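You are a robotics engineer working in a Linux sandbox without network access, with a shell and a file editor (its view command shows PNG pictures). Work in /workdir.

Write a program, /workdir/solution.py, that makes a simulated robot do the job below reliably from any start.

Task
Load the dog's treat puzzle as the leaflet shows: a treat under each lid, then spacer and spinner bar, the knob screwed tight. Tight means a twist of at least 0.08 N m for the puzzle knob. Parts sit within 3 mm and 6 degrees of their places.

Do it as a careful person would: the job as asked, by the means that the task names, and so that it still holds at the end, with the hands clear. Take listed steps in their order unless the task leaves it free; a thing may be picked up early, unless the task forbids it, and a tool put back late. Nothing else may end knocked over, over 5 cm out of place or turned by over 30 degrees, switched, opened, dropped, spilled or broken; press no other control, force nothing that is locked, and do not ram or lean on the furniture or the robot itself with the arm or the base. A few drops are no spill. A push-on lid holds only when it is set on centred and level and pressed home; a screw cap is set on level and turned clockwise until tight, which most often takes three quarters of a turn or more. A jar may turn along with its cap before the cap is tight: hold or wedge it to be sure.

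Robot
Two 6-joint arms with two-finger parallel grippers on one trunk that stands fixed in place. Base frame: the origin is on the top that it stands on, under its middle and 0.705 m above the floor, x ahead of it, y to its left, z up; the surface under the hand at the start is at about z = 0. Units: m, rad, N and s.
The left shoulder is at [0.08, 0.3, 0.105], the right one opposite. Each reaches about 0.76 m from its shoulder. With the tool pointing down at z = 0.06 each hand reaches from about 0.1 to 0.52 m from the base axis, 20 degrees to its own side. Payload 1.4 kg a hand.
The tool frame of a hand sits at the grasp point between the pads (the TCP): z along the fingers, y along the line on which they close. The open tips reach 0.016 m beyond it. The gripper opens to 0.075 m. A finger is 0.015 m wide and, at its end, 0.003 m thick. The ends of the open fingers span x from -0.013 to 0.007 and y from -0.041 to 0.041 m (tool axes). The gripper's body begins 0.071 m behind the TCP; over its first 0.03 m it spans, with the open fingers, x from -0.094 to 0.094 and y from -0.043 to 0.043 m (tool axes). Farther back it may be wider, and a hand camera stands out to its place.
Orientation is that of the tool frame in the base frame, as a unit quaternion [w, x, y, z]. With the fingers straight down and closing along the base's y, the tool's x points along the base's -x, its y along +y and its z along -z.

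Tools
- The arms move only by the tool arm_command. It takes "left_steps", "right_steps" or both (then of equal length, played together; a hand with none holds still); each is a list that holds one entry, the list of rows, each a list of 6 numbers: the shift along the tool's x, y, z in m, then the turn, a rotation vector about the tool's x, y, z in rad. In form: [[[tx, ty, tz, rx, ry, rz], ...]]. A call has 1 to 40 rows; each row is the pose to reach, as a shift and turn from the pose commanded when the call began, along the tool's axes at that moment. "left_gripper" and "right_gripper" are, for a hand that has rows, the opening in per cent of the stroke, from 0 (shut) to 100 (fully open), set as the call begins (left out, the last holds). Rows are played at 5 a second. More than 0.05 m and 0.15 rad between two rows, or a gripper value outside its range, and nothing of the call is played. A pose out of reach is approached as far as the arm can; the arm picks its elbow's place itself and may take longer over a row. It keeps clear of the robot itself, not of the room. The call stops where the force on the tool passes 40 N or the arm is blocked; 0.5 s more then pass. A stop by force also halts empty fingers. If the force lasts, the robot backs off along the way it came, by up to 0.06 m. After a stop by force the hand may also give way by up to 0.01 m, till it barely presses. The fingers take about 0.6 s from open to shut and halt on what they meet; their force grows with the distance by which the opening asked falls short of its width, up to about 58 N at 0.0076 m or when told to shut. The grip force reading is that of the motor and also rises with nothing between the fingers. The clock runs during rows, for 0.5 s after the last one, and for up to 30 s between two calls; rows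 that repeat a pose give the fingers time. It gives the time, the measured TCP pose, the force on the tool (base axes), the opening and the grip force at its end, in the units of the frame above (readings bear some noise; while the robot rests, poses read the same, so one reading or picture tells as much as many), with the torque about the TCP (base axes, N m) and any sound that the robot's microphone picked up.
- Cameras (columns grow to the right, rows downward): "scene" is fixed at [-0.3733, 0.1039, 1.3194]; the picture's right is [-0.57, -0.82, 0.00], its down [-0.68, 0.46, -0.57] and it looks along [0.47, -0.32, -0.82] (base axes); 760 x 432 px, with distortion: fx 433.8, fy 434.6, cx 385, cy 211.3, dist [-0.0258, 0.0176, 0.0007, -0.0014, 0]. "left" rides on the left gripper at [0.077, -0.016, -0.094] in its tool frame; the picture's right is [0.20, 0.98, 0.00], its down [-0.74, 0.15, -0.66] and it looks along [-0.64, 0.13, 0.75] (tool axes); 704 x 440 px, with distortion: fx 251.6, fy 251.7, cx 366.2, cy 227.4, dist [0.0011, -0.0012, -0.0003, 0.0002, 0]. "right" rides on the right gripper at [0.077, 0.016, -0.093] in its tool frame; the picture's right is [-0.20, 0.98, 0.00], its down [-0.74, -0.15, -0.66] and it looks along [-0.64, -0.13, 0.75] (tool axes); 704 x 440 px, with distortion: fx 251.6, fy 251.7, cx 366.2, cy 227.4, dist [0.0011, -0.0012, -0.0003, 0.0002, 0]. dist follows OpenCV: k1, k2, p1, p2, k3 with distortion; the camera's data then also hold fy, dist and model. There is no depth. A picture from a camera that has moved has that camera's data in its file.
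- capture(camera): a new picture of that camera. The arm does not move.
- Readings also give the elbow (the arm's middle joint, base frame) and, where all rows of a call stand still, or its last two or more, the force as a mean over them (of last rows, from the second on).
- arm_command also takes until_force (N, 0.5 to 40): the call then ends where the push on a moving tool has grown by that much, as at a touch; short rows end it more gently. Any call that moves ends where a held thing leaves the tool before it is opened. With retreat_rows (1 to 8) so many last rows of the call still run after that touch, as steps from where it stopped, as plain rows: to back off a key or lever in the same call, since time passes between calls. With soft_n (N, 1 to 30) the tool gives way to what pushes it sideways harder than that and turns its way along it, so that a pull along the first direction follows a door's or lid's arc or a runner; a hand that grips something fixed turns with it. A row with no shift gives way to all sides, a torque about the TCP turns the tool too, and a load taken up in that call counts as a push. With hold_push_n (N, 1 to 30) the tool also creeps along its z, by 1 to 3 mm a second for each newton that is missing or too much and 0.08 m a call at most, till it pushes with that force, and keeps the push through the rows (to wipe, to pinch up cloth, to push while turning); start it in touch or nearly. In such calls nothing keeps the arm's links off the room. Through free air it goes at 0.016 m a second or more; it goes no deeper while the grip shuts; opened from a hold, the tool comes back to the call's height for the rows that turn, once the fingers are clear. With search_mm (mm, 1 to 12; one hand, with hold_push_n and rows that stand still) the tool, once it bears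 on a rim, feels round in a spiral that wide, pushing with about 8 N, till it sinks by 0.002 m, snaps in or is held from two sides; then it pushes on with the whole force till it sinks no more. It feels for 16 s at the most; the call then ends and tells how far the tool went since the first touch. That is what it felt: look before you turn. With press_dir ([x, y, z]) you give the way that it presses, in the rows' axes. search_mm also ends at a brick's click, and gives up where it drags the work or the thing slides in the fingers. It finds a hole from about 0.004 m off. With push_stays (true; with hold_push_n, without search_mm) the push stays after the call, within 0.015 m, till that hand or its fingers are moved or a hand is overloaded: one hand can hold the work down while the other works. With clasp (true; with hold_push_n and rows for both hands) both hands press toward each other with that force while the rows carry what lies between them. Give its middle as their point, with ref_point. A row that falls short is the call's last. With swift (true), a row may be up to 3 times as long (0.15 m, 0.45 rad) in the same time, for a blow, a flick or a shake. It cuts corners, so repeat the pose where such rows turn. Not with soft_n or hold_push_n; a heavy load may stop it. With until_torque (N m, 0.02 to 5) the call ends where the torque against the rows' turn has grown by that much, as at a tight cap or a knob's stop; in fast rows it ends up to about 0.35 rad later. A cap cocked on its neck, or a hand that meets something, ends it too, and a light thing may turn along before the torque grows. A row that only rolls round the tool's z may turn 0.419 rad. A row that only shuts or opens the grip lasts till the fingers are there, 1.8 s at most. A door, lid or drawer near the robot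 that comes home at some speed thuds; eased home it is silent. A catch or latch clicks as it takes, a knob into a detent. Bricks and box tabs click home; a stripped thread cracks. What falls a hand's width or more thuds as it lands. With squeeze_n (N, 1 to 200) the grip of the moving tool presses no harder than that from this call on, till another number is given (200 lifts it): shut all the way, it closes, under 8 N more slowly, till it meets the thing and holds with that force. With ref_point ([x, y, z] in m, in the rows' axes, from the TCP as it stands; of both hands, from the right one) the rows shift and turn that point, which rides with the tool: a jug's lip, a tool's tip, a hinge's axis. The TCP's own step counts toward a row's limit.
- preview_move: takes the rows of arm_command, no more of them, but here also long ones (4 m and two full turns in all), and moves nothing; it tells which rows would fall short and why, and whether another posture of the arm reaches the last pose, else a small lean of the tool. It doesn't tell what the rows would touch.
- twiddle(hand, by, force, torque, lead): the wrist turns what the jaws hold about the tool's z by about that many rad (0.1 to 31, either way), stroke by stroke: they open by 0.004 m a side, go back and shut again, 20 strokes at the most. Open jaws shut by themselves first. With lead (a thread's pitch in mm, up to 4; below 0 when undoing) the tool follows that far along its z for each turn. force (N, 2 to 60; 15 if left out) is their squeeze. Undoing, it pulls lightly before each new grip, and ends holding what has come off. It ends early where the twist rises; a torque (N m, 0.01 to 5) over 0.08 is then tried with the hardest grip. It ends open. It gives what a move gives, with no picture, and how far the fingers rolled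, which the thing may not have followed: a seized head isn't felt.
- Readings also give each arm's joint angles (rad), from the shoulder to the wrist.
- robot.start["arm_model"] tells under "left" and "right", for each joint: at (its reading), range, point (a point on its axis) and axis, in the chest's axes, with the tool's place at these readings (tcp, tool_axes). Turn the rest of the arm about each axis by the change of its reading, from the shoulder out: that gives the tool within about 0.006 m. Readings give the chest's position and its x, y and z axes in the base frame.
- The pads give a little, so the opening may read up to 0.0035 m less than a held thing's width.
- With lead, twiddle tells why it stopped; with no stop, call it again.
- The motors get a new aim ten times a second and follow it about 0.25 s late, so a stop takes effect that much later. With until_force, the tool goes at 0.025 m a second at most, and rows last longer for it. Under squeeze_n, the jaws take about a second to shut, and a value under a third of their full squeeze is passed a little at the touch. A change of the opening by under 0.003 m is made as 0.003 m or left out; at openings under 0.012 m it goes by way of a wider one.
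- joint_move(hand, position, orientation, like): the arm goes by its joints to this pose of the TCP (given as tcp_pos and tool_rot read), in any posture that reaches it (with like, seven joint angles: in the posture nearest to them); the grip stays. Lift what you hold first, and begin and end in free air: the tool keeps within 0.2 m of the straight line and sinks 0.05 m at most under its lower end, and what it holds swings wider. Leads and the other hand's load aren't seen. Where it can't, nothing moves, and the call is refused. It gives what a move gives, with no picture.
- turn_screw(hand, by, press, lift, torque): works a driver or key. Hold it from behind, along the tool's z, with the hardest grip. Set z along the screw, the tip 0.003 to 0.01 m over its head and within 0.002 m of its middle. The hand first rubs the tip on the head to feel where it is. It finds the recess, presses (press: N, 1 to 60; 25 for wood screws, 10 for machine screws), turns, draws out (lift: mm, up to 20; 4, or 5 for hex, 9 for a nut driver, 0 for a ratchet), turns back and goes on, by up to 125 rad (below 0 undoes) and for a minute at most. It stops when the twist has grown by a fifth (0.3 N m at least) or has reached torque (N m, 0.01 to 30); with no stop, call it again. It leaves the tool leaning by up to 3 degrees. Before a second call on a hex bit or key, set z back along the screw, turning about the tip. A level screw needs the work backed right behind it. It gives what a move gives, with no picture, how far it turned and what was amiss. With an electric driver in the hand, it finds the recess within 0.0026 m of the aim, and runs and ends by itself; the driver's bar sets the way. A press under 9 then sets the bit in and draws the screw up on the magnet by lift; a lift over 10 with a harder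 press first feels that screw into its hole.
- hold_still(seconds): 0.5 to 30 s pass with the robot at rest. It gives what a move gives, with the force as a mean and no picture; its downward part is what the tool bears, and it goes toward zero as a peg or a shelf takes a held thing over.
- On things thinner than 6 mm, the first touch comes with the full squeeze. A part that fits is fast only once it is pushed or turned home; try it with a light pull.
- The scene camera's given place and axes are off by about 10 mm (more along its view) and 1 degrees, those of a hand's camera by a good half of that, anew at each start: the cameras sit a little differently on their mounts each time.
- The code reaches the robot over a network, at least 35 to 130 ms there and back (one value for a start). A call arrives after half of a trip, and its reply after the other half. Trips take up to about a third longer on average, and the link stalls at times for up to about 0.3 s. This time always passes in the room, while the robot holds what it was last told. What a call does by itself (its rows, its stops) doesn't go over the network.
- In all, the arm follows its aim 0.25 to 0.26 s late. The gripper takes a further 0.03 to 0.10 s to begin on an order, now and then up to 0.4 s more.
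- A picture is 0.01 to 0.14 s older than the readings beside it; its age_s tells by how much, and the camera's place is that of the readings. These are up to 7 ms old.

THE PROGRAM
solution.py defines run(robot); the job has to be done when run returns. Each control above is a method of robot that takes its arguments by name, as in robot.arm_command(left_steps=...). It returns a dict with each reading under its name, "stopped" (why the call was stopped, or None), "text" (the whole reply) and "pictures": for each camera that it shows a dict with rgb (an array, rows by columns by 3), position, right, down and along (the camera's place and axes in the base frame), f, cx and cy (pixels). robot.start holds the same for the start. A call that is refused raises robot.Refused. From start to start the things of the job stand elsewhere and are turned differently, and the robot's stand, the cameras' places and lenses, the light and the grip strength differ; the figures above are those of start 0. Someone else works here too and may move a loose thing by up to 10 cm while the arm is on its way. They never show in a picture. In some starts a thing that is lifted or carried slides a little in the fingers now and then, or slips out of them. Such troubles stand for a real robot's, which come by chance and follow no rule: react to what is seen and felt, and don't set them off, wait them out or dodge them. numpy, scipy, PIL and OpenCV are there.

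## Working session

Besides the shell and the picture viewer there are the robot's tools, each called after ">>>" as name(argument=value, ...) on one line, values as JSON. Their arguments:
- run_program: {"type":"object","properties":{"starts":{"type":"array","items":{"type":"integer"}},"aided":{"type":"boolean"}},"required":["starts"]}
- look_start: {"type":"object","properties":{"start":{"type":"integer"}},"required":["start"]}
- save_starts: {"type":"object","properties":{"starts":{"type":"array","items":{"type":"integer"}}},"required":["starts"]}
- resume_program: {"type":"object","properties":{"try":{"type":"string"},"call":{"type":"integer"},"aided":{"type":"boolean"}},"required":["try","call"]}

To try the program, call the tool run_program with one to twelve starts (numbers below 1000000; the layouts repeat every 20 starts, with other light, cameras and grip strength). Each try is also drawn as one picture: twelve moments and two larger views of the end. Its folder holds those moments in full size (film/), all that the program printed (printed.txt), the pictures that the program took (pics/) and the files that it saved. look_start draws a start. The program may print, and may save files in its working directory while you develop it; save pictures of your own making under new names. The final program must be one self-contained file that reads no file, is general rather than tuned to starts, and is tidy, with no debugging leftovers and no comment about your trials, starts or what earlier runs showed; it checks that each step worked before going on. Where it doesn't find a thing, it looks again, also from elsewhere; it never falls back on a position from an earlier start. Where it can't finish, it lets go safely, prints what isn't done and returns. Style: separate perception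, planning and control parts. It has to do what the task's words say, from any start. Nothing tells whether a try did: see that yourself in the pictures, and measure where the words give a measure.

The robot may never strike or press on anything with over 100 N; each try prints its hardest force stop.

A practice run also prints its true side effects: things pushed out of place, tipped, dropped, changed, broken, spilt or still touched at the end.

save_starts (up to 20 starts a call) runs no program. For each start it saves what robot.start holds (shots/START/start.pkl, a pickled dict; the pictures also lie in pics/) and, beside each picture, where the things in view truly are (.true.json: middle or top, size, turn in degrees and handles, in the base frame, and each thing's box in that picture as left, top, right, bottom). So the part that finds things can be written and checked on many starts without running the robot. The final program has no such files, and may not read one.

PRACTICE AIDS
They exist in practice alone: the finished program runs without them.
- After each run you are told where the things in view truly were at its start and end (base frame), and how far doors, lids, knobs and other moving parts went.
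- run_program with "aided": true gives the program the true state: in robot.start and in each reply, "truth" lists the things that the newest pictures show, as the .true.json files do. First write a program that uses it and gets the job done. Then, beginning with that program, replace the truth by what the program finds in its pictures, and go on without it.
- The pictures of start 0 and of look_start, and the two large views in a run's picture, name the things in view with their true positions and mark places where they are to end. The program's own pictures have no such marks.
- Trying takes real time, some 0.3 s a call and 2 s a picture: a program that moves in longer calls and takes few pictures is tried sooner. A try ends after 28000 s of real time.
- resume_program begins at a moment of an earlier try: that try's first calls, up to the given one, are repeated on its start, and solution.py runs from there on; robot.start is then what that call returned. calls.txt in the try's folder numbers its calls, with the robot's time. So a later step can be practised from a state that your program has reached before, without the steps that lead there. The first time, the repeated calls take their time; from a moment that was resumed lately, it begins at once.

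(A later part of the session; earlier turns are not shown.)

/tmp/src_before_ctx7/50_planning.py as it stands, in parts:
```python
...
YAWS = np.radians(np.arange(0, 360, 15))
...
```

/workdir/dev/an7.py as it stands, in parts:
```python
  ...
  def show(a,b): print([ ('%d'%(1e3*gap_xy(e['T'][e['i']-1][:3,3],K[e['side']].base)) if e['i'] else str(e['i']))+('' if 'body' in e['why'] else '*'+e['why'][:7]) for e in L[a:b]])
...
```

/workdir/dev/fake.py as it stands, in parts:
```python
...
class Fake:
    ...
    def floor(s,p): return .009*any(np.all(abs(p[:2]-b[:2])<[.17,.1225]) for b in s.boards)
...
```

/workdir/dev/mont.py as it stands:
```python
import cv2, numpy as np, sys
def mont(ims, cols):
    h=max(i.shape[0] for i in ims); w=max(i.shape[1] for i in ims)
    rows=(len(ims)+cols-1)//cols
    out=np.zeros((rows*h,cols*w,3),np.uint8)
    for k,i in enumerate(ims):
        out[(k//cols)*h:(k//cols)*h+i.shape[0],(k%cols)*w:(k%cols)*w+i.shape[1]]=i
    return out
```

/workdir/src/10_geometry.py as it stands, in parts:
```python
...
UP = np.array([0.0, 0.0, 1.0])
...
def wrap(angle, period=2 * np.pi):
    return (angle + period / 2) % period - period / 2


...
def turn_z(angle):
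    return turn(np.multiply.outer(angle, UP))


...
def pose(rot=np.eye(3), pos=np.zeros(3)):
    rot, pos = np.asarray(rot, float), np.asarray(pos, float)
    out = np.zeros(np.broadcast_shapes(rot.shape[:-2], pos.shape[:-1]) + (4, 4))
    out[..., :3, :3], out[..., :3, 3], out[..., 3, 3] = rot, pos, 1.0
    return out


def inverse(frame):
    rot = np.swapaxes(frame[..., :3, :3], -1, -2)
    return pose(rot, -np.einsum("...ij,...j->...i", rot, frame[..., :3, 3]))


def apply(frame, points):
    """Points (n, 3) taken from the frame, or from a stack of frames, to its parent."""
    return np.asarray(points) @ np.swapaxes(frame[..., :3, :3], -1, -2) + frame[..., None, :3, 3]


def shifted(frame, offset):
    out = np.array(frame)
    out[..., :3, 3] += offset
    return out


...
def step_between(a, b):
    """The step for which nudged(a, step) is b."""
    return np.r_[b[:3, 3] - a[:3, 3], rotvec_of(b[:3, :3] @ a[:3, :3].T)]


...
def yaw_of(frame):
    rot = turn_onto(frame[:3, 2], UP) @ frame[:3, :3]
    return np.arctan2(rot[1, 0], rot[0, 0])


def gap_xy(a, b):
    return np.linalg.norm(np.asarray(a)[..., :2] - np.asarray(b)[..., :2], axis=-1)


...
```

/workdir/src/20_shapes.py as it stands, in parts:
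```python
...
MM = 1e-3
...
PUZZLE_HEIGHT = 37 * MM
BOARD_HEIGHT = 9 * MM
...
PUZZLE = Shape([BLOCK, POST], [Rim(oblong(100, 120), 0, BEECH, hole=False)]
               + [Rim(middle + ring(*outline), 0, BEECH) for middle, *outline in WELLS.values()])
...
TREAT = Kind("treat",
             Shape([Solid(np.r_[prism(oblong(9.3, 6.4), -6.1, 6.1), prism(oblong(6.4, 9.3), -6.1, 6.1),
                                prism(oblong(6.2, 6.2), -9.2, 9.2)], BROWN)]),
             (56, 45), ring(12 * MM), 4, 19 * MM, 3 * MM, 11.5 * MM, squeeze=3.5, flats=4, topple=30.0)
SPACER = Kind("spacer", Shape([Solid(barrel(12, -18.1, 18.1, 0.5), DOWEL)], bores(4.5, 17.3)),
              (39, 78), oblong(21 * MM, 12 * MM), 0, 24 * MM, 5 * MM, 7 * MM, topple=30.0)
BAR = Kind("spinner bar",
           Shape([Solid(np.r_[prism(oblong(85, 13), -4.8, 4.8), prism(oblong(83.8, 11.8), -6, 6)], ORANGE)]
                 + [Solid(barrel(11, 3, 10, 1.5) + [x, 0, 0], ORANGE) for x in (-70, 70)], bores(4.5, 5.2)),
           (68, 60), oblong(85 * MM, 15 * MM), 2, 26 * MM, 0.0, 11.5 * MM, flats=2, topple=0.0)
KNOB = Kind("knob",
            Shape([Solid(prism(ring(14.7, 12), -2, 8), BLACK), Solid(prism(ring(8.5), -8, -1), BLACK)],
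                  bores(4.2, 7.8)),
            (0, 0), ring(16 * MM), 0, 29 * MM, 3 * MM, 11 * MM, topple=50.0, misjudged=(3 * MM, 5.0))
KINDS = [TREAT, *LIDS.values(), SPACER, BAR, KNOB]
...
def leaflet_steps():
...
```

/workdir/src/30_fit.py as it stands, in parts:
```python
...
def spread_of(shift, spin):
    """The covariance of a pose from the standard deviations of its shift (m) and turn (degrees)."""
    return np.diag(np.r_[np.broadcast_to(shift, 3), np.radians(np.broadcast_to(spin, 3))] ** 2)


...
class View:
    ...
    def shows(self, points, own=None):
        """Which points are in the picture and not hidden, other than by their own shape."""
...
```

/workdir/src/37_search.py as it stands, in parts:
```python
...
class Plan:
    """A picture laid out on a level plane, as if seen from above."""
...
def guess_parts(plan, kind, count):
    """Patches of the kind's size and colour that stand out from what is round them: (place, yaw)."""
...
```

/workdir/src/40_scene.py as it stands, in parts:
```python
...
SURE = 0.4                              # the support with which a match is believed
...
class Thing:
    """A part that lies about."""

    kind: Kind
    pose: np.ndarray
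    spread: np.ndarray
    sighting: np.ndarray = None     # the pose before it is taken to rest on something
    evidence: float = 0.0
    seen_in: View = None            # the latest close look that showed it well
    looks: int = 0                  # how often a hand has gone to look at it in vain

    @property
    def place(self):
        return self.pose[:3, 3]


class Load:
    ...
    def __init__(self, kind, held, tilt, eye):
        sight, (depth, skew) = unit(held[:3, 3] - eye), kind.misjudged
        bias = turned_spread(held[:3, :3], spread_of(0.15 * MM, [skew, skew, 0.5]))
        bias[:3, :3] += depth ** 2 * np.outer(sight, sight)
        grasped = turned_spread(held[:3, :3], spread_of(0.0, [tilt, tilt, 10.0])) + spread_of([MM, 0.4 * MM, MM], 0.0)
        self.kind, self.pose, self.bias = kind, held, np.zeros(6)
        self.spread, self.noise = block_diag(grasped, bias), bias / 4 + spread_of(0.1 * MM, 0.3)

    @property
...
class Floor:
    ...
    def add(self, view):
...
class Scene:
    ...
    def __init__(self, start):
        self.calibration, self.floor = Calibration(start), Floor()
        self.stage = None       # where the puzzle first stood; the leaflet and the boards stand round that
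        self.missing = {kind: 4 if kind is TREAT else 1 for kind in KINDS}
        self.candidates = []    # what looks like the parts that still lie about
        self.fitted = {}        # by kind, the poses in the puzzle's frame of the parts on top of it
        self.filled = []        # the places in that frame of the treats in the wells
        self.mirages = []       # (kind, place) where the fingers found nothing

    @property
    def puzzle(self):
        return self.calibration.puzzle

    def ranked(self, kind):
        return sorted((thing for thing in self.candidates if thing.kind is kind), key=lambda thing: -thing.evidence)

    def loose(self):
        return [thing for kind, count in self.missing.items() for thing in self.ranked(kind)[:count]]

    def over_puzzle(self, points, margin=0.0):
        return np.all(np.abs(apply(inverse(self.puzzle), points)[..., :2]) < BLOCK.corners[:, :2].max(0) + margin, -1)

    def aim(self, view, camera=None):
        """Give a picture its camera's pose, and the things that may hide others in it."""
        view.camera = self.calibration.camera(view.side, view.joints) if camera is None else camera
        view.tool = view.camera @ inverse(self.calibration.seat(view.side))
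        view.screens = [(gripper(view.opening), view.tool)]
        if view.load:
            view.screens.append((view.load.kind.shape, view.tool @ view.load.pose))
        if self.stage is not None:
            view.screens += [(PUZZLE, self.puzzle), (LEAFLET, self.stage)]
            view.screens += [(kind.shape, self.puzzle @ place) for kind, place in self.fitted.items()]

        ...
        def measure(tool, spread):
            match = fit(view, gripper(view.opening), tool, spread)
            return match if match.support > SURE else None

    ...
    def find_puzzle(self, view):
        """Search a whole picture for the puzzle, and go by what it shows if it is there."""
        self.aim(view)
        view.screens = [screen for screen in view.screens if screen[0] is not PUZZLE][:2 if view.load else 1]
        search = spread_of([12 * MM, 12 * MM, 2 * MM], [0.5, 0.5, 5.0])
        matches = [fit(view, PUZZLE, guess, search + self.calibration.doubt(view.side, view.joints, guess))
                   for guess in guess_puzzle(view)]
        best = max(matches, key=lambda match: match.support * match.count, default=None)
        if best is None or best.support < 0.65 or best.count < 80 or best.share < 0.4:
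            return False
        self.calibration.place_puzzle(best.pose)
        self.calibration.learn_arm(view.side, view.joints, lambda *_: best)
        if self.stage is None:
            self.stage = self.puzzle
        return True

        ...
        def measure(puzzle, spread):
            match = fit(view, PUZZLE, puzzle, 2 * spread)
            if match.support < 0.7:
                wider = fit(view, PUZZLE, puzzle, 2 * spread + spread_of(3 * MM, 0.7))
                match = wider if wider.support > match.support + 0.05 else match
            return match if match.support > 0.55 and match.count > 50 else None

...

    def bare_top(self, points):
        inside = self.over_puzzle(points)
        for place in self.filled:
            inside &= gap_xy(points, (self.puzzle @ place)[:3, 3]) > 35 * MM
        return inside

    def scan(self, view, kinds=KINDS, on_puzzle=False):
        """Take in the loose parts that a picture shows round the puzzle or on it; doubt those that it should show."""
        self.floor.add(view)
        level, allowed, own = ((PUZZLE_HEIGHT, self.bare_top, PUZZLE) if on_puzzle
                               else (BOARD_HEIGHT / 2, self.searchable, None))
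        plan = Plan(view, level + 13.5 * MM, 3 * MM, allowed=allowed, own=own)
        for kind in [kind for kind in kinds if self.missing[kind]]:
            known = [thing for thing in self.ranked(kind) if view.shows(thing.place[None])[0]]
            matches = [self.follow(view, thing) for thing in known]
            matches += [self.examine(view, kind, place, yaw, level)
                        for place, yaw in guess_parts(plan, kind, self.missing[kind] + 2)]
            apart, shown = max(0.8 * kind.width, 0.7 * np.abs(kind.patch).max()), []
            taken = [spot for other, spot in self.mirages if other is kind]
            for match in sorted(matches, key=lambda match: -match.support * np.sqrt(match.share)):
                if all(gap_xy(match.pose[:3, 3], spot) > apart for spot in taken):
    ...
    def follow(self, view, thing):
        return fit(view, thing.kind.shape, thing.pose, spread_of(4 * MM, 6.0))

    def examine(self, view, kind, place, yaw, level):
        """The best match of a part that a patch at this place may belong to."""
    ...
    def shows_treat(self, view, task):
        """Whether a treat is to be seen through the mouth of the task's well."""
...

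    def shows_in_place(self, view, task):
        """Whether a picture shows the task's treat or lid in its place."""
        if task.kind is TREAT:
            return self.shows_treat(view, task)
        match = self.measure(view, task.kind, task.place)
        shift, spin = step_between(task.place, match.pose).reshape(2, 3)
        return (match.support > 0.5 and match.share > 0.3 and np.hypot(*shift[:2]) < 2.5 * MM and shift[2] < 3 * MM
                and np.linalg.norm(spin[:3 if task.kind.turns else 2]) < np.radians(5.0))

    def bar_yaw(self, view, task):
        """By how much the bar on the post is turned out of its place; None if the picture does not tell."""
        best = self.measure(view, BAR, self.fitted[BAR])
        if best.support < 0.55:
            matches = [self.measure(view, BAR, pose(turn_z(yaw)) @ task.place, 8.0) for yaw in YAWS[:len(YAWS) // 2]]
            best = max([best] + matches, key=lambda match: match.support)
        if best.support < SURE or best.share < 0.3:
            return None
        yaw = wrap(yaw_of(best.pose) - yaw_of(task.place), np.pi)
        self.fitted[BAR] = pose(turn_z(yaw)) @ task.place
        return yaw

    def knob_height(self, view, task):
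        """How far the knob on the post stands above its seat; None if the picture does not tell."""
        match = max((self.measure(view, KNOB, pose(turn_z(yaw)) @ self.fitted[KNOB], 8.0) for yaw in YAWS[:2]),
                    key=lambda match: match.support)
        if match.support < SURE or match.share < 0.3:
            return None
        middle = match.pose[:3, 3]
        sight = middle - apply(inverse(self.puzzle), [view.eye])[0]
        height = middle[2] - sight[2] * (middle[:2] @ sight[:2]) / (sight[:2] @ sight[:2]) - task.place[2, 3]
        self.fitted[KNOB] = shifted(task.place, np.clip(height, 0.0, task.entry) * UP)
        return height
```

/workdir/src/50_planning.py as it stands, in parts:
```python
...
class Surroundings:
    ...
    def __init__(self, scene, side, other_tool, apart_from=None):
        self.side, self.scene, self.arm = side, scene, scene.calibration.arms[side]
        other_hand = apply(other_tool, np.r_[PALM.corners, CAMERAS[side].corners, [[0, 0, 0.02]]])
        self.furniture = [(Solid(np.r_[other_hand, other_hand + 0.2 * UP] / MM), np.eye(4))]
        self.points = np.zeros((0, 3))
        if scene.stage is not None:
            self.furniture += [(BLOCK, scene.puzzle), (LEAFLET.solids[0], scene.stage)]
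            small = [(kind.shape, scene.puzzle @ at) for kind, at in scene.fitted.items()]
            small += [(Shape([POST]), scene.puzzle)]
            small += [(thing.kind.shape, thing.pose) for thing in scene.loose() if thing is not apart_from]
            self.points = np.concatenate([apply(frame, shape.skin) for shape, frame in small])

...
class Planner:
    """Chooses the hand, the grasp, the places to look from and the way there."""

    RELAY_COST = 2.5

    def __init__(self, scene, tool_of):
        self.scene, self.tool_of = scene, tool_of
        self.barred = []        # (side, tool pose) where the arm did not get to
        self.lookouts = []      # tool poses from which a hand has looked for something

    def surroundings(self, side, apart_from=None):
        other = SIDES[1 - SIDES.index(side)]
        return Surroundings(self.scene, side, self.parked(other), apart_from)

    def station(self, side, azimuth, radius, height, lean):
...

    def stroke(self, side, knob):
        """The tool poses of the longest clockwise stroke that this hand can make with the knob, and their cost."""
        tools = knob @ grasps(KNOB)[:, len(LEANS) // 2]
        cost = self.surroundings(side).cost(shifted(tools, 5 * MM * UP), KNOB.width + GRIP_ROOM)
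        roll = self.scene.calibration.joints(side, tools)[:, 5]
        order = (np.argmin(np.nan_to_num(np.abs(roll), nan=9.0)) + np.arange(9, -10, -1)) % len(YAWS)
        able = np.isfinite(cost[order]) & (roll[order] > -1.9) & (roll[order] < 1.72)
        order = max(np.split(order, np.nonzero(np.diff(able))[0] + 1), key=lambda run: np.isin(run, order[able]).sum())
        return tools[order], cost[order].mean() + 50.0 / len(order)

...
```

View /workdir/start0/pics/000_scene.png

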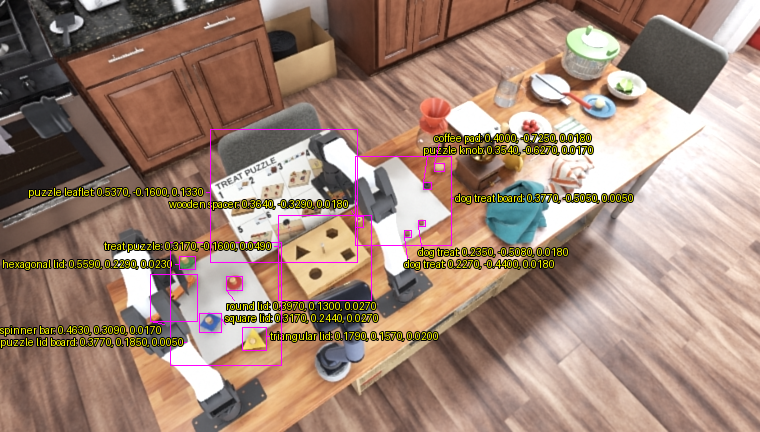

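```bash
cd /workdir && ls runs | tail -5; cat exp/e2.py | head -60; cut -c1-190 runs/010_start11/printed.txt | head -70
```

```text
006_start7
008_start11
008_start7
009_start11
010_start11
def tr(arm, tag):
    r = arm.reply; T = {t['name']: t for t in r.get('truth', [])}; k, b, p = T.get('puzzle knob'), T.get('spinner bar'), T.get('treat puzzle')
    P = inverse(JOB.scene.puzzle) @ arm.tool
    extra = [l for l in r['text'].split('\n') if not l.startswith(('left', 'right', 'chest', 'time'))]
    say(tag, 'j6 %.2f yaw %.0f' % (arm.angles[5], np.degrees(np.arctan2(P[1, 0], P[0, 0]))), mm(P[:3, 3]), 'w %.1f f %.0f' % (arm.opening * 1e3, r[arm.side + '_finger_force']), 'Tz', r[arm.side + '_wrist_torque'][2], k and (k['centre'][2], k['yaw']), b and b['yaw'], p and p['yaw'], extra)
def experiment(job, arm, robot):
    global JOB; JOB = job
    axis = job.scene.puzzle[:3, 3]; arm.load = None
    def at(j6, z):
        tools = pose(leaning(np.radians(np.arange(-180, 180, 0.25)), 0.0), axis + z * UP)
        q = job.scene.calibration.joints(arm.side, tools)
        return tools[np.nanargmin(np.abs(q[:, 5] - j6))]
    def go(j, z, pace=1.0, **o):
        try: arm.glide([at(x, z) for x in np.linspace(arm.angles[5], j, 5)[1:]], pace, touching=True, **o)
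        except Setback: return True
    z = 0.0755
    for stroke in range(14):
        stop = go(1.8, z - 0.001, until_torque=0.12); tr(arm, 'turn')
        if stop:
            for _ in range(3): arm.take(robot.hold_still(seconds=0.5)); tr(arm, ' still')
        k = [t for t in arm.reply['truth'] if t['name'] == 'puzzle knob'][0]; z = k['centre'][2] - 0.037 + 0.013
        arm.let_go(0.045)
        if stop and k['centre'][2] < 0.0945: break
        go(-1.8, z); arm.grip(8.0)
    tr(arm, 'open'); go(-0.5, z); job.look(arm); arm.grip(8.0); tr(arm, 'grip')
    for k in range(10):
        go(-0.5 + 0.06 * (k + 1), z); tr(arm, ' step')
    arm.let_go(0.045); tr(arm, 'open'); go(-0.5, z); arm.grip(8.0); tr(arm, 'grip')
    go(0.8, z, 0.4, until_torque=0.15); tr(arm, 'slow')
    arm.let_go(0.045); tr(arm, 'open'); go(0.0, z); job.look(arm)
    try: arm.take(robot.twiddle(hand=arm.side, by=1.0, force=10.0, torque=0.15, lead=1.25))
    except Setback: pass
    tr(arm, 'twiddle'); arm.command = None
    arm.let_go(0.05); arm.glide([backed(arm.tool, 0.02)], 0.4); arm.sync(); go(-0.5, z + 0.02); go(-0.5, z)
    for sq in (20.0, 58.0):
        arm.grip(sq); tr(arm, 'grip')
        for k in range(8):
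            go(-0.5 + 0.08 * (k + 1), z); tr(arm, ' step')
        arm.let_go(0.045); tr(arm, 'open'); go(-0.5, z)
    arm.glide([backed(arm.tool, 0.04)], 0.4); job.look(arm)
160 227s turn j6 1.79 yaw 111 [1.1 -1.5 76.9] w 28.0 f 21 Tz 0.02 (0.1, -104.0) -90.0 -90.0 []
164 239s   grip w 28.7 f 8.5
166 251s turn j6 1.80 yaw 111 [0.3 -0.7 74.3] w 28.3 f 9 Tz 0.05 (0.099, 35.0) -90.0 -90.0 []
170 262s   grip w 28.7 f 11.5
172 274s turn j6 1.80 yaw 111 [0.7 -0.6 74.1] w 28.7 f 11 Tz 0.09 (0.098, 175.0) -90.0 -90.0 []
176 286s   grip w 28.7 f 10.6
178 298s turn j6 1.79 yaw 111 [0.9 -0.9 72.5] w 28.7 f 11 Tz 0.05 (0.098, -44.0) -90.0 -90.0 []
182 309s   grip w 28.7 f 8.8
184 321s turn j6 1.80 yaw 111 [1.0 -2.0 72.7] w 28.3 f 9 Tz -0.02 (0.097, 98.0) -90.0 -90.0 []
188 333s   grip w 28.3 f 9.8
190 346s turn j6 1.80 yaw 110 [1.0 -1.4 70.5] w 28.3 f 10 Tz -0.04 (0.096, -122.0) -90.0 -90.0 []
194 357s   grip w 28.7 f 6.2
196 370s turn j6 1.80 yaw 111 [0.6 -1.1 70.5] w 28.7 f 6 Tz -0.04 (0.095, 18.0) -90.0 -90.0 []
200 382s   grip w 28.3 f 10.2
202 394s turn j6 1.80 yaw 111 [0.6 -0.7 68.8] w 28.3 f 10 Tz 0.01 (0.095, 158.0) -90.0 -90.0 []
206 405s   grip w 28.3 f 5.2
208 417s turn j6 1.80 yaw 111 [0.5 -0.6 68.8] w 28.3 f 5 Tz 0.04 (0.094, -59.0) -90.0 -90.0 []
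212 429s   grip w 28.3 f 9.8
214 441s turn j6 1.80 yaw 111 [0.6 -0.3 68.7] w 28.3 f 9 Tz 0.06 (0.093, 80.0) -90.0 -90.0 []
218 453s   grip w 28.7 f 11.5
219 458s STOPPED arm_command stopped in row 13 (right hand): the torque grew by the amount asked; the commanded pose is now the measured one
219 458s SETBACK stopped in row 13 (right hand): the torque grew by the amount asked; the commanded pose is now the measured one
219 458s turn j6 -0.48 yaw -108 [-0.2 1.0 68.6] w 28.7 f 12 Tz -0.11 (0.093, 0.0) -90.0 -90.0 ['stopped in row 13 (right hand): the torque grew by the amount asked; the commanded pose is now
220 459s  still j6 -0.48 yaw -108 [-0.2 0.9 68.6] w 28.7 f 12 Tz -0.1 (0.093, 0.0) -90.0 -90.0 []
221 460s  still j6 -0.48 yaw -108 [-0.2 0.9 68.6] w 28.7 f 12 Tz -0.06 (0.093, 0.0) -90.0 -90.0 []
222 461s  still j6 -0.48 yaw -108 [-0.2 0.9 68.6] w 28.7 f 11 Tz -0.06 (0.093, 0.0) -90.0 -90.0 []
223 462s open j6 -0.48 yaw -108 [-0.3 0.5 68.6] w 44.4 f 0 Tz -0.03 (0.093, 0.0) -90.0 -90.0 []
226 466s   grip w 28.7 f 9.6
226 466s grip j6 -0.50 yaw -107 [0.4 -0.2 66.7] w 28.7 f 10 Tz 0.02 (0.093, 0.0) -90.0 -90.0 []
227 468s  step j6 -0.46 yaw -110 [0.5 0.1 67.2] w 28.7 f 10 Tz 0.18 (0.093, -2.0) -90.0 -90.0 []
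228 469s  step j6 -0.40 yaw -113 [0.5 -0.1 67.3] w 28.7 f 10 Tz 0.12 (0.093, -5.0) -90.0 -90.0 []
229 471s  step j6 -0.35 yaw -117 [0.2 -0.2 67.1] w 28.7 f 10 Tz 0.21 (0.093, -5.0) -90.0 -90.0 []
230 472s  step j6 -0.28 yaw -121 [-0.1 -1.0 67.0] w 28.7 f 10 Tz 0.13 (0.093, -5.0) -90.0 -90.0 []
231 474s  step j6 -0.22 yaw -125 [-0.8 -1.4 66.9] w 28.7 f 10 Tz 0.18 (0.093, -5.0) -90.0 -90.0 []
232 476s  step j6 -0.17 yaw -129 [-0.4 -0.8 67.0] w 28.3 f 9 Tz 0.24 (0.093, -5.0) -90.0 -90.0 []
233 477s  step j6 -0.10 yaw -133 [0.3 -0.7 66.9] w 28.3 f 8 Tz 0.15 (0.093, -5.0) -90.0 -90.0 []
234 479s  step j6 -0.04 yaw -137 [-0.1 -0.4 66.9] w 28.3 f 8 Tz 0.26 (0.093, -5.0) -90.0 -90.0 []
235 480s  step j6 0.02 yaw -141 [0.1 -0.4 66.9] w 28.3 f 8 Tz 0.11 (0.093, -5.0) -90.0 -90.0 []
236 482s  step j6 0.08 yaw -145 [0.5 -0.7 67.0] w 28.3 f 8 Tz 0.12 (0.093, -5.0) -90.0 -90.0 []
237 483s open j6 0.08 yaw -145 [0.5 -0.7 67.0] w 45.5 f 0 Tz 0.06 (0.093, -5.0) -90.0 -90.0 []
239 488s   grip w 28.3 f 9.9
239 488s grip j6 -0.51 yaw -107 [0.6 -0.5 68.0] w 28.3 f 10 Tz -0.01 (0.093, -5.0) -90.0 -90.0 []
240 489s STOPPED arm_command stopped in row 3 (right hand): the torque grew by the amount asked; the commanded pose is now the measured one
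240 489s SETBACK stopped in row 3 (right hand): the torque grew by the amount asked; the commanded pose is now the measured one
240 489s slow j6 -0.48 yaw -108 [1.0 1.1 68.1] w 28.3 f 11 Tz -0.04 (0.093, -5.0) -90.0 -90.0 ['stopped in row 3 (right hand): the torque grew by the amount asked; the commanded pose is now 
241 490s open j6 -0.48 yaw -109 [0.9 0.6 68.1] w 45.5 f 0 Tz -0.02 (0.093, -5.0) -90.0 -90.0 []
244 526s STOPPED twiddle the force on the tool changed by as much as was asked; the commanded pose is now the measured one
244 526s twiddle time: 525.7 | left_tcp_pos: [0.2254, 0.3811, 0.171] | left_tool_rot: [0.155, -0.236, 0.959, 0.004] | left_wrist_force: [-0.1, -0.4, -0.3] | left_wrist_torque: [0.0, -0.01, 0
244 526s SETBACK the force on the tool changed by as much as was asked; the commanded pose is now the measured one
244 526s twiddle j6 0.63 yaw -180 [-1.3 -1.4 92.2] w 74.9 f 0 Tz 0.0 (0.093, -4.0) -90.0 -90.0 ['stopped: the force on the tool changed by as much as was asked; the commanded pose is now the
250 538s   grip w 28.3 f 16.8
250 538s grip j6 -0.50 yaw -107 [0.1 -0.3 67.7] w 28.3 f 17 Tz 0.08 (0.093, -4.0) -90.0 -90.0 []
251 540s  step j6 -0.46 yaw -110 [-0.3 0.0 67.9] w 28.3 f 16 Tz 0.4 (0.093, -5.0) -90.0 -90.0 []
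252 541s  step j6 -0.37 yaw -115 [-0.1 0.0 67.9] w 28.3 f 17 Tz 0.27 (0.093, -5.0) -90.0 -90.0 []
253 543s  step j6 -0.28 yaw -121 [-0.7 -0.4 68.0] w 28.3 f 18 Tz 0.23 (0.093, -5.0) -90.0 -90.0 []
254 544s  step j6 -0.20 yaw -126 [-1.0 -1.3 67.7] w 28.3 f 17 Tz 0.18 (0.093, -5.0) -90.0 -90.0 []
255 546s  step j6 -0.13 yaw -131 [-0.1 -0.1 67.8] w 28.0 f 17 Tz 0.29 (0.093, -5.0) -90.0 -90.0 []
256 548s  step j6 -0.06 yaw -136 [0.4 0.1 67.5] w 28.3 f 17 Tz 0.25 (0.093, -5.0) -90.0 -90.0 []
257 550s  step j6 0.03 yaw -141 [0.1 0.1 67.5] w 28.3 f 18 Tz 0.3 (0.093, -5.0) -90.0 -90.0 []
258 552s  step j6 0.12 yaw -147 [0.9 0.6 67.5] w 28.3 f 17 Tz 0.11 (0.093, -5.0) -90.0 -90.0 []
259 553s open j6 0.13 yaw -147 [0.6 0.4 67.7] w 45.1 f 0 Tz 0.11 (0.093, -5.0) -90.0 -90.0 []
261 557s   grip w 28.0 f 55.9
261 557s grip j6 -0.50 yaw -107 [0.1 -0.1 68.6] w 28.0 f 56 Tz -0.02 (0.093, -5.0) -90.0 -90.0 []
262 558s  step j6 -0.49 yaw -108 [0.4 0.4 68.5] w 28.0 f 55 Tz 0.58 (0.093, -5.0) -90.0 -90.0 []
263 560s  step j6 -0.42 yaw -112 [-0.5 2.8 68.5] w 28.0 f 56 Tz 0.8 (0.093, -9.0) -93.0 -93.0 []
264 562s  step j6 -0.36 yaw -116 [-0.7 3.2 68.6] w 28.0 f 56 Tz 0.93 (0.093, -12.0) -96.0 -97.0 []
265 564s  step j6 -0.28 yaw -121 [0.5 4.0 68.6] w 28.0 f 56 Tz 0.95 (0.093, -17.0) -101.0 -102.0 []
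266 565s  step j6 -0.21 yaw -126 [0.3 2.5 68.3] w 28.0 f 56 Tz 1.18 (0.093, -21.0) -104.0 -106.0 []
267 567s  step j6 -0.14 yaw -130 [0.2 2.3 68.5] w 28.0 f 56 Tz 1.08 (0.093, -26.0) -108.0 -110.0 []
268 569s  step j6 -0.05 yaw -136 [0.4 1.3 68.3] w 28.0 f 55 Tz 1.07 (0.093, -31.0) -113.0 -115.0 []
```

```bash
cd /workdir && cat dev/plan20.py dev/lib.py; cat dev/rv.py
```

```text
from lib import *
def truth_things(s):
    return json.load(open('/workdir/dev/layouts.json'))[str(s%20)]
def truth_pose(t,boards,rng):
    k=BYNAME[t['name']]; c=np.array(t['centre'],float); yaw=np.radians(t['yaw']); R=turn_z(yaw)
    if k is BAR: c[2]-=.002
    if t['tilt']>0 and not (k is TREAT and t['tilt']>80):
        b=min(boards,key=lambda b:gap_xy(b,c)); d=c[:2]-b[:2]; e=np.abs(d)-[.17,.1225]; i=np.argmax(e); out=np.zeros(3); out[i]=np.sign(d[i])
        if k is SPACER: out=turn_z(rng.uniform(0,6.28))[:,0]
        R=turn(np.cross(UP,out)*np.radians(t['tilt']))@R
    return pose(R,c)
def layout(s,seed=0):
    tr=truth_things(s); rng=np.random.default_rng(seed+s)
    P=[t for t in tr if t['name']=='treat puzzle'][0]['centre']; puzzle=pose(pos=[P[0],P[1],.036]); boards=[np.array([P[0]+.06,P[1]+y,0]) for y in(.345,-.345)]
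    return puzzle,boards,[(BYNAME[t['name']],truth_pose(t,boards,rng)) for t in tr if t['name'] in BYNAME]
def mkscene(s):
    puzzle,boards,things=layout(s); sc=Scene(start_of(s)); sc.calibration.place_puzzle(puzzle); sc.stage=sc.puzzle
    F=sc.floor; on=np.any([np.all(abs(F.points[...,:2]-b[:2])<[.17,.1225],-1) for b in boards],0)
    F.votes[...,0]=1; F.votes[...,1]=~on; F.votes[...,2]=on
    for k,T in things: sc.candidates.append(Thing(k,T,np.eye(6)*1e-6,T,0.8))
    return sc
if __name__=='__main__':
  for s in map(int,sys.argv[1:]) if sys.argv[1:] else range(20):
    sc=mkscene(s); pl=Planner(sc,lambda side:pl.parked(side)); out=[]; t0=time.time()
    for task in leaflet_steps():
        k=task.kind
        if not sc.ranked(k): out.append(k.name[:3]+':none'); continue
        th=sc.ranked(k)[0]; txt=k.name[:3]+':'
        if pl.lookout(th.place,.18) is None: txt+='NOLOOK'
        for _ in range(3):
            tf=pl.transfer(th,task)
            if tf is None: txt+='FAIL'+str(th.place); break
            q=sc.calibration.joints(tf.side,tf.tool)
            txt+='%s%.1f(%d)'%(tf.side[0],tf.cost,np.degrees(np.arccos(min(1,-tf.tool[2,2]))))
            if tf.level is None: break
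            txt+='>(%.2f,%.2f,t%d)'%(*tf.goal[:2,3],np.degrees(tilt_of(tf.goal))); th.pose=pose(turn_z(yaw_of(tf.goal)),np.r_[tf.goal[:2,3],tf.level+k.foot])
        out.append(txt); sc.candidates.remove(th); sc.missing[k]-=1
        if k is not TREAT: sc.fitted.append((k,task.place))
    print(s,'%.1fs'%(time.time()-t0),' '.join(out))
import sys,glob,pickle,json,time
sys.path.insert(0,'/workdir/dev')
from mont import mont
for f in sorted(glob.glob('/workdir/src/[0-8]*.py')): exec(compile(open(f).read(),f,'exec'))
np.set_printoptions(linewidth=200,suppress=True,precision=2)
def start_of(s): return pickle.load(open(f'/workdir/shots/{s%20}/start.pkl','rb'))
def load4(s):
    L,_=pickle.load(open(f'/workdir/runs/004_start{s}/log.pkl','rb'))
    for e in L: e['pic']['rgb']=cv2.imdecode(e['pic']['rgb'],1)
    return L
S4=[0,1,3,4,5,6,9,10,12,13,16,18]
def draw(view,rgb,items,scale=1,box=None):
    im=cv2.resize(rgb[...,::-1],None,fx=scale,fy=scale,interpolation=cv2.INTER_CUBIC)
    for it in items:
        shape,frame=it[:2]; col=it[2] if len(it)>2 else (0,255,0)
        c=Contour(view,shape,frame)
        for p in (c.pixels+0.5)*scale-0.5: cv2.circle(im,(int(round(p[0]*16)),int(round(p[1]*16))),10 if scale<2 else 16,col,-1,cv2.LINE_AA,4)
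    if box is not None:
        x0,y0,w,h=[int(b*scale) for b in box]; im=cv2.copyMakeBorder(im,2000,2000,2000,2000,0)[2000+y0:2000+y0+h,2000+x0:2000+x0+w].copy()
    return im
def label(im,t):
    cv2.putText(im,str(t),(3,14),0,0.45,(0,0,0),3); cv2.putText(im,str(t),(3,14),0,0.45,(0,255,255),1); return im
def save(ims,cols,name='a'): cv2.imwrite(f'/workdir/view/{name}.png',mont(ims,cols))
def read_tool(r,side):
    q=r[side+'_tool_rot']; return pose(Rotation.from_quat([q[1],q[2],q[3],q[0]]).as_matrix(),r[side+'_tcp_pos'])
BYNAME={'dog treat':TREAT,'wooden spacer':SPACER,'spinner bar':BAR,'puzzle knob':KNOB,**{k.name:k for k in LIDS.values()}}
import os
if os.path.exists('/workdir/view/a.png') and not os.environ.get('KEEP'): os.remove('/workdir/view/a.png')
"""view logged looks: rv.py RUNDIR n1 n2 ... [-z zoom]"""
from lib import *
import os
KN={k.name:k for k in KINDS}
def rundir(d):
    return d if d.startswith('/') else glob.glob('/workdir/runs/%s'%(d if 'start' in d else '%03d_start%s'%(int(d.split(':')[0]),d.split(':')[1])))[0]
def loadlog(d):
    start,L=pickle.load(open(rundir(d)+'/log.pkl','rb')); return start,L
def picture(d,L,n):
    c=[e for e in L if e['ev']=='call' and e['n']==n][0]; side=c['args']['camera']; p=dict(c['reply']['pictures'][side])
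    k=sum(e['ev']=='call' and e['name']=='capture' and e['n']<n for e in L); f=picfiles(rundir(d))[k]; assert side in f
    p['rgb']=np.ascontiguousarray(cv2.imread(f)[...,::-1]); return p
@lru_cache(None)
def picfiles(d): return sorted([f for f in glob.glob(d+'/pics/*.png') if '/000_' not in f],key=lambda f:int(f.split('/')[-1].split('_')[0]))
CAST={}
def cast_of(d,L,side):
    if (rundir(d),side) not in CAST:
        CAST[rundir(d),side]=colour_cast([View(picture(d,L,c['n']),None) for c in [c for c in L if c['ev']=='call' and c['name']=='capture' and c['args']['camera']==side][:6]])
    return CAST[rundir(d),side]
def logged(d,L,n):
    """view, look event, load (kind,pose) for the last look at or before call n"""
    e=[e for e in L if e['ev']=='look' and e['n']<=n][-1]; p=picture(d,L,max(c['n'] for c in L if c['ev']=='call' and c['name']=='capture' and c['n']<=e['n'])); v=Snapshot(p,cast_of(d,L,e['side']),e['side'],e['joints'],e['opening'],None); v.camera,v.tool,v.rgb=e['camera'],e['tool'],p['rgb']
    load=e['load'] and (KN[e['load'][0]],e['load'][1])
    for x in L:
        if x['ev']=='load' and x['n']==e['n']: load=(KN[x['kind']],x['pose'])
    v.screens=[(gripper(v.opening),v.tool)]+([(load[0].shape,v.tool@load[1])] if load else [])+[(PUZZLE,e['puzzle'])]+[(KN[k].shape,e['puzzle']@T) for k,T in e['fitted']]
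    return v,e,load
if __name__=='__main__':
    a=sys.argv[1:]; z=1; raw='-r' in a; a=[x for x in a if x!='-r']
    if '-z' in a: i=a.index('-z'); z=float(a[i+1]); del a[i:i+2]
    ims=[]
    for x in a:
        if not x.isdigit(): d=x; start,L=loadlog(d); continue
        v,e,load=logged(d,L,int(x)); items=[] if raw else [(s,T,(0,255,0) if s is not (load and load[0].shape) else (255,0,255)) for s,T in v.screens]
        box=None
        if z>1: c=v.project(apply(v.tool,[[0,0,.02]]))[0]; box=(c[0]-250/z,c[1]-220/z,500/z,400/z)
        ims.append(label(draw(v,v.rgb,items,z,box),'%s #%d %s'%(d[-12:],e['n'],e['located'])))
    save(ims,2 if z==1 else 3)
```

```bash
cd /workdir && python - <<'EOF'
import re
def sub(path, old, new, count=1):
    s = open(path).read()
    assert s.count(old) >= 1, (path, old)
    if count == 1: assert s.count(old) == 1, (path, old, s.count(old))
    open(path, 'w').write(s.replace(old, new))
S = 'src/40_scene.py'
sub(S, '''        self.missing = {kind: 4 if kind is TREAT else 1 for kind in KINDS}
        self.candidates = []    # what looks like the parts that still lie about
        self.fitted = {}        # by kind, the poses in the puzzle's frame of the parts on top of it
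        self.filled = []        # the places in that frame of the treats in the wells
        self.mirages = []       # (kind, place) where the fingers found nothing
''', '''        self.candidates = []    # what looks like the parts that still lie about
        self.fitted = {}        # by task, the poses in the puzzle's frame of the parts that are in it
''')
sub(S, '''    def ranked(self, kind):
''', '''    def missing(self, kind):
        return sum(task.kind is kind and task not in self.fitted for task in STEPS)

    def put(self, task):
        """Note that the task's part is in the puzzle."""
        self.fitted[task] = shifted(task.place, (task.kind is KNOB) * task.release * UP)
        middle = (self.puzzle @ task.place)[:3, 3]
        self.candidates = [thing for thing in self.candidates
                           if thing.kind is not task.kind or gap_xy(thing.place, middle) > 20 * MM]

    def expect(self, kind, frame):
        """Note that a part should have come to lie at about this pose."""
        self.candidates.append(Thing(kind, frame, spread_of(8 * MM, 15.0), frame, 0.5))

    def ranked(self, kind):
''')
sub(S, '''[thing for kind, count in self.missing.items() for thing in self.ranked(kind)[:count]]''',
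       '''[thing for kind in KINDS for thing in self.ranked(kind)[:self.missing(kind)]]''')
sub(S, '''[(kind.shape, self.puzzle @ place) for kind, place in self.fitted.items()]''',
       '''[(task.kind.shape, self.puzzle @ place) for task, place in self.fitted.items()]''')
sub(S, '''        view.screens = [screen for screen in view.screens if screen[0] is not PUZZLE][:2 if view.load else 1]
''', '''        view.screens = view.screens[:2 if view.load else 1]
''')
sub(S, '''    def bare_top(self, points):
        inside = self.over_puzzle(points)
        for place in self.filled:
            inside &= gap_xy(points, (self.puzzle @ place)[:3, 3]) > 35 * MM
        return inside

    def scan(self, view, kinds=KINDS, on_puzzle=False):
        """Take in the loose parts that a picture shows round the puzzle or on it; doubt those that it should show."""
        self.floor.add(view)
        level, allowed, own = ((PUZZLE_HEIGHT, self.bare_top, PUZZLE) if on_puzzle
                               else (BOARD_HEIGHT / 2, self.searchable, None))
        plan = Plan(view, level + 13.5 * MM, 3 * MM, allowed=allowed, own=own)
        for kind in [kind for kind in kinds if self.missing[kind]]:
            known = [thing for thing in self.ranked(kind) if view.shows(thing.place[None])[0]]
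            matches = [self.follow(view, thing) for thing in known]
            matches += [self.examine(view, kind, place, yaw, level)
                        for place, yaw in guess_parts(plan, kind, self.missing[kind] + 2)]
            apart, shown = max(0.8 * kind.width, 0.7 * np.abs(kind.patch).max()), []
            taken = [spot for other, spot in self.mirages if other is kind]
''', '''    def scan(self, view, kinds=KINDS, strayed=()):
        """Take in the loose parts that a picture shows, and doubt those that it should show.

        The kinds that have strayed are also sought on top of the puzzle."""
        self.floor.add(view)
        plans = [(Plan(view, BOARD_HEIGHT / 2 + 13.5 * MM, 3 * MM, allowed=self.searchable), BOARD_HEIGHT / 2)]
        if strayed and view.located:
            plans += [(Plan(view, PUZZLE_HEIGHT + 13.5 * MM, 3 * MM, allowed=self.over_puzzle, own=PUZZLE),
                       PUZZLE_HEIGHT)]
        for kind in filter(self.missing, kinds):
            known = [thing for thing in self.ranked(kind) if view.shows(thing.place[None], PUZZLE)[0]
                     and (self.over_puzzle(thing.place[None])[0] or view.shows(thing.place[None])[0])]
            matches = [self.follow(view, thing) for thing in known]
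            matches += [self.examine(view, kind, place, yaw, level) for plan, level in plans[:1 + (kind in strayed)]
                        for place, yaw in guess_parts(plan, kind, self.missing(kind) + 2)]
            apart, shown = max(0.8 * kind.width, 0.7 * np.abs(kind.patch).max()), []
            taken = [(self.puzzle @ place)[:3, 3] for task, place in self.fitted.items()
                     if task.kind is kind or (kind is SPACER and task.kind is not TREAT)]
''')
s = open(S).read()
i = s.index('    def shows_in_place(self')
s = s[:i] + '''    def shows_in_place(self, view, task):
        """Whether a picture shows the task's part in the puzzle."""
        if task.kind is TREAT:
            return self.shows_treat(view, task)
        if task.kind in (BAR, KNOB):
            return (self.bar_yaw if task.kind is BAR else self.knob_height)(view, task) is not None
        match = self.measure(view, task.kind, task.place)
        shift, spin = step_between(task.place, match.pose).reshape(2, 3)
        return (match.support > 0.5 and match.share > 0.3 and np.hypot(*shift[:2]) < 2.5 * MM and shift[2] < 3 * MM
                and np.linalg.norm(spin[:3 if task.kind.turns else 2]) < np.radians(5.0))

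    def bar_yaw(self, view, task):
        """By how much the bar on the post is turned out of its place; None if the picture does not show it there."""
        best = self.measure(view, BAR, self.fitted.get(task, task.place))
        if best.support < 0.55:
            matches = [self.measure(view, BAR, pose(turn_z(yaw)) @ task.place, 8.0) for yaw in YAWS[:len(YAWS) // 2]]
            best = max([best] + matches, key=lambda match: match.support)
        if best.support < SURE or best.share < 0.3 or np.linalg.norm((best.pose - task.place)[:3, 3]) > 6 * MM:
            return None
        return wrap(yaw_of(best.pose) - yaw_of(task.place), np.pi)

    def knob_height(self, view, task):
        """How far the knob on the post stands above its seat; None if the picture does not show it there."""
        place = self.fitted.get(task, shifted(task.place, task.release * UP))
        match = max((self.measure(view, KNOB, pose(turn_z(yaw)) @ place, 8.0) for yaw in YAWS[:2]),
                    key=lambda match: match.support)
        if match.support < SURE or match.share < 0.3:
            return None
        middle = match.pose[:3, 3]
        sight = middle - apply(inverse(self.puzzle), [view.eye])[0]
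        return middle[2] - sight[2] * (middle[:2] @ sight[:2]) / (sight[:2] @ sight[:2]) - task.place[2, 3]
'''
open(S, 'w').write(s)
sub(S, '''    looks: int = 0                  # how often a hand has gone to look at it in vain
''', '''    tries: int = 0                  # how often a hand has gone to look at it, or has failed to grip it
''')
sub(S, '''        self.spread, self.noise = block_diag(grasped, bias), bias / 4 + spread_of(0.1 * MM, 0.3)
''', '''        self.spread, self.noise = block_diag(grasped, bias), bias / 4 + spread_of(0.1 * MM, 0.3)
''')
H = 'src/20_shapes.py'
s = open(H).read()
s = s.rstrip('\n') + '\n\n\nSTEPS = leaflet_steps()\n'
open(H, 'w').write(s)

P = 'src/50_planning.py'
sub(P, '''[(kind.shape, scene.puzzle @ at) for kind, at in scene.fitted.items()]''', '''[(task.kind.shape, scene.puzzle @ place) for task, place in scene.fitted.items()]''')
sub(P, '''    RELAY_COST = 2.5
''', '''    RELAY_COST = 2.5
    # Where, along the tool's x and y, a part is tried in turn till it goes in.
    PECKS = np.array([[0, 0], [0, 0], [1.5, 0], [-1.5, 0], [0, 1.5], [0, -1.5], [3, 0], [-3, 0]]) * MM
''')
sub(P, '''    def stroke(self, side, knob):
''', '''    def wound(self, tool, angles):
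        """The tool's pose turned clockwise round the post by each of these angles."""
        return self.scene.puzzle @ pose(turn_z(-np.asarray(angles))) @ inverse(self.scene.puzzle) @ tool

    def stroke(self, side, knob):
''')
EOF
grep -n "missing\b\|\.looks\|mirages\|filled" src/[0-8]*.py
```

```text
src/40_scene.py:126:    def missing(self, kind):
src/40_scene.py:144:        return [thing for kind in KINDS for thing in self.ranked(kind)[:self.missing(kind)]]
src/40_scene.py:214:        for kind in filter(self.missing, kinds):
src/40_scene.py:219:                        for place, yaw in guess_parts(plan, kind, self.missing(kind) + 2)]
src/70_job.py:132:            things = [thing for thing in scene.ranked(kind) if thing.looks < 3 and thing.evidence > 0.25]
src/70_job.py:133:            for thing in things[:scene.missing[kind]]:
src/70_job.py:136:            worthwhile = [thing for thing in things if thing.evidence > 0.25 + 0.05 * thing.looks
src/70_job.py:139:                worthwhile[0].looks += 1
src/70_job.py:140:                view = self.look_at(worthwhile[0].place, 0.15 + 0.02 * worthwhile[0].looks)
src/70_job.py:164:                thing.seen_in, thing.looks = None, thing.looks + 1
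```

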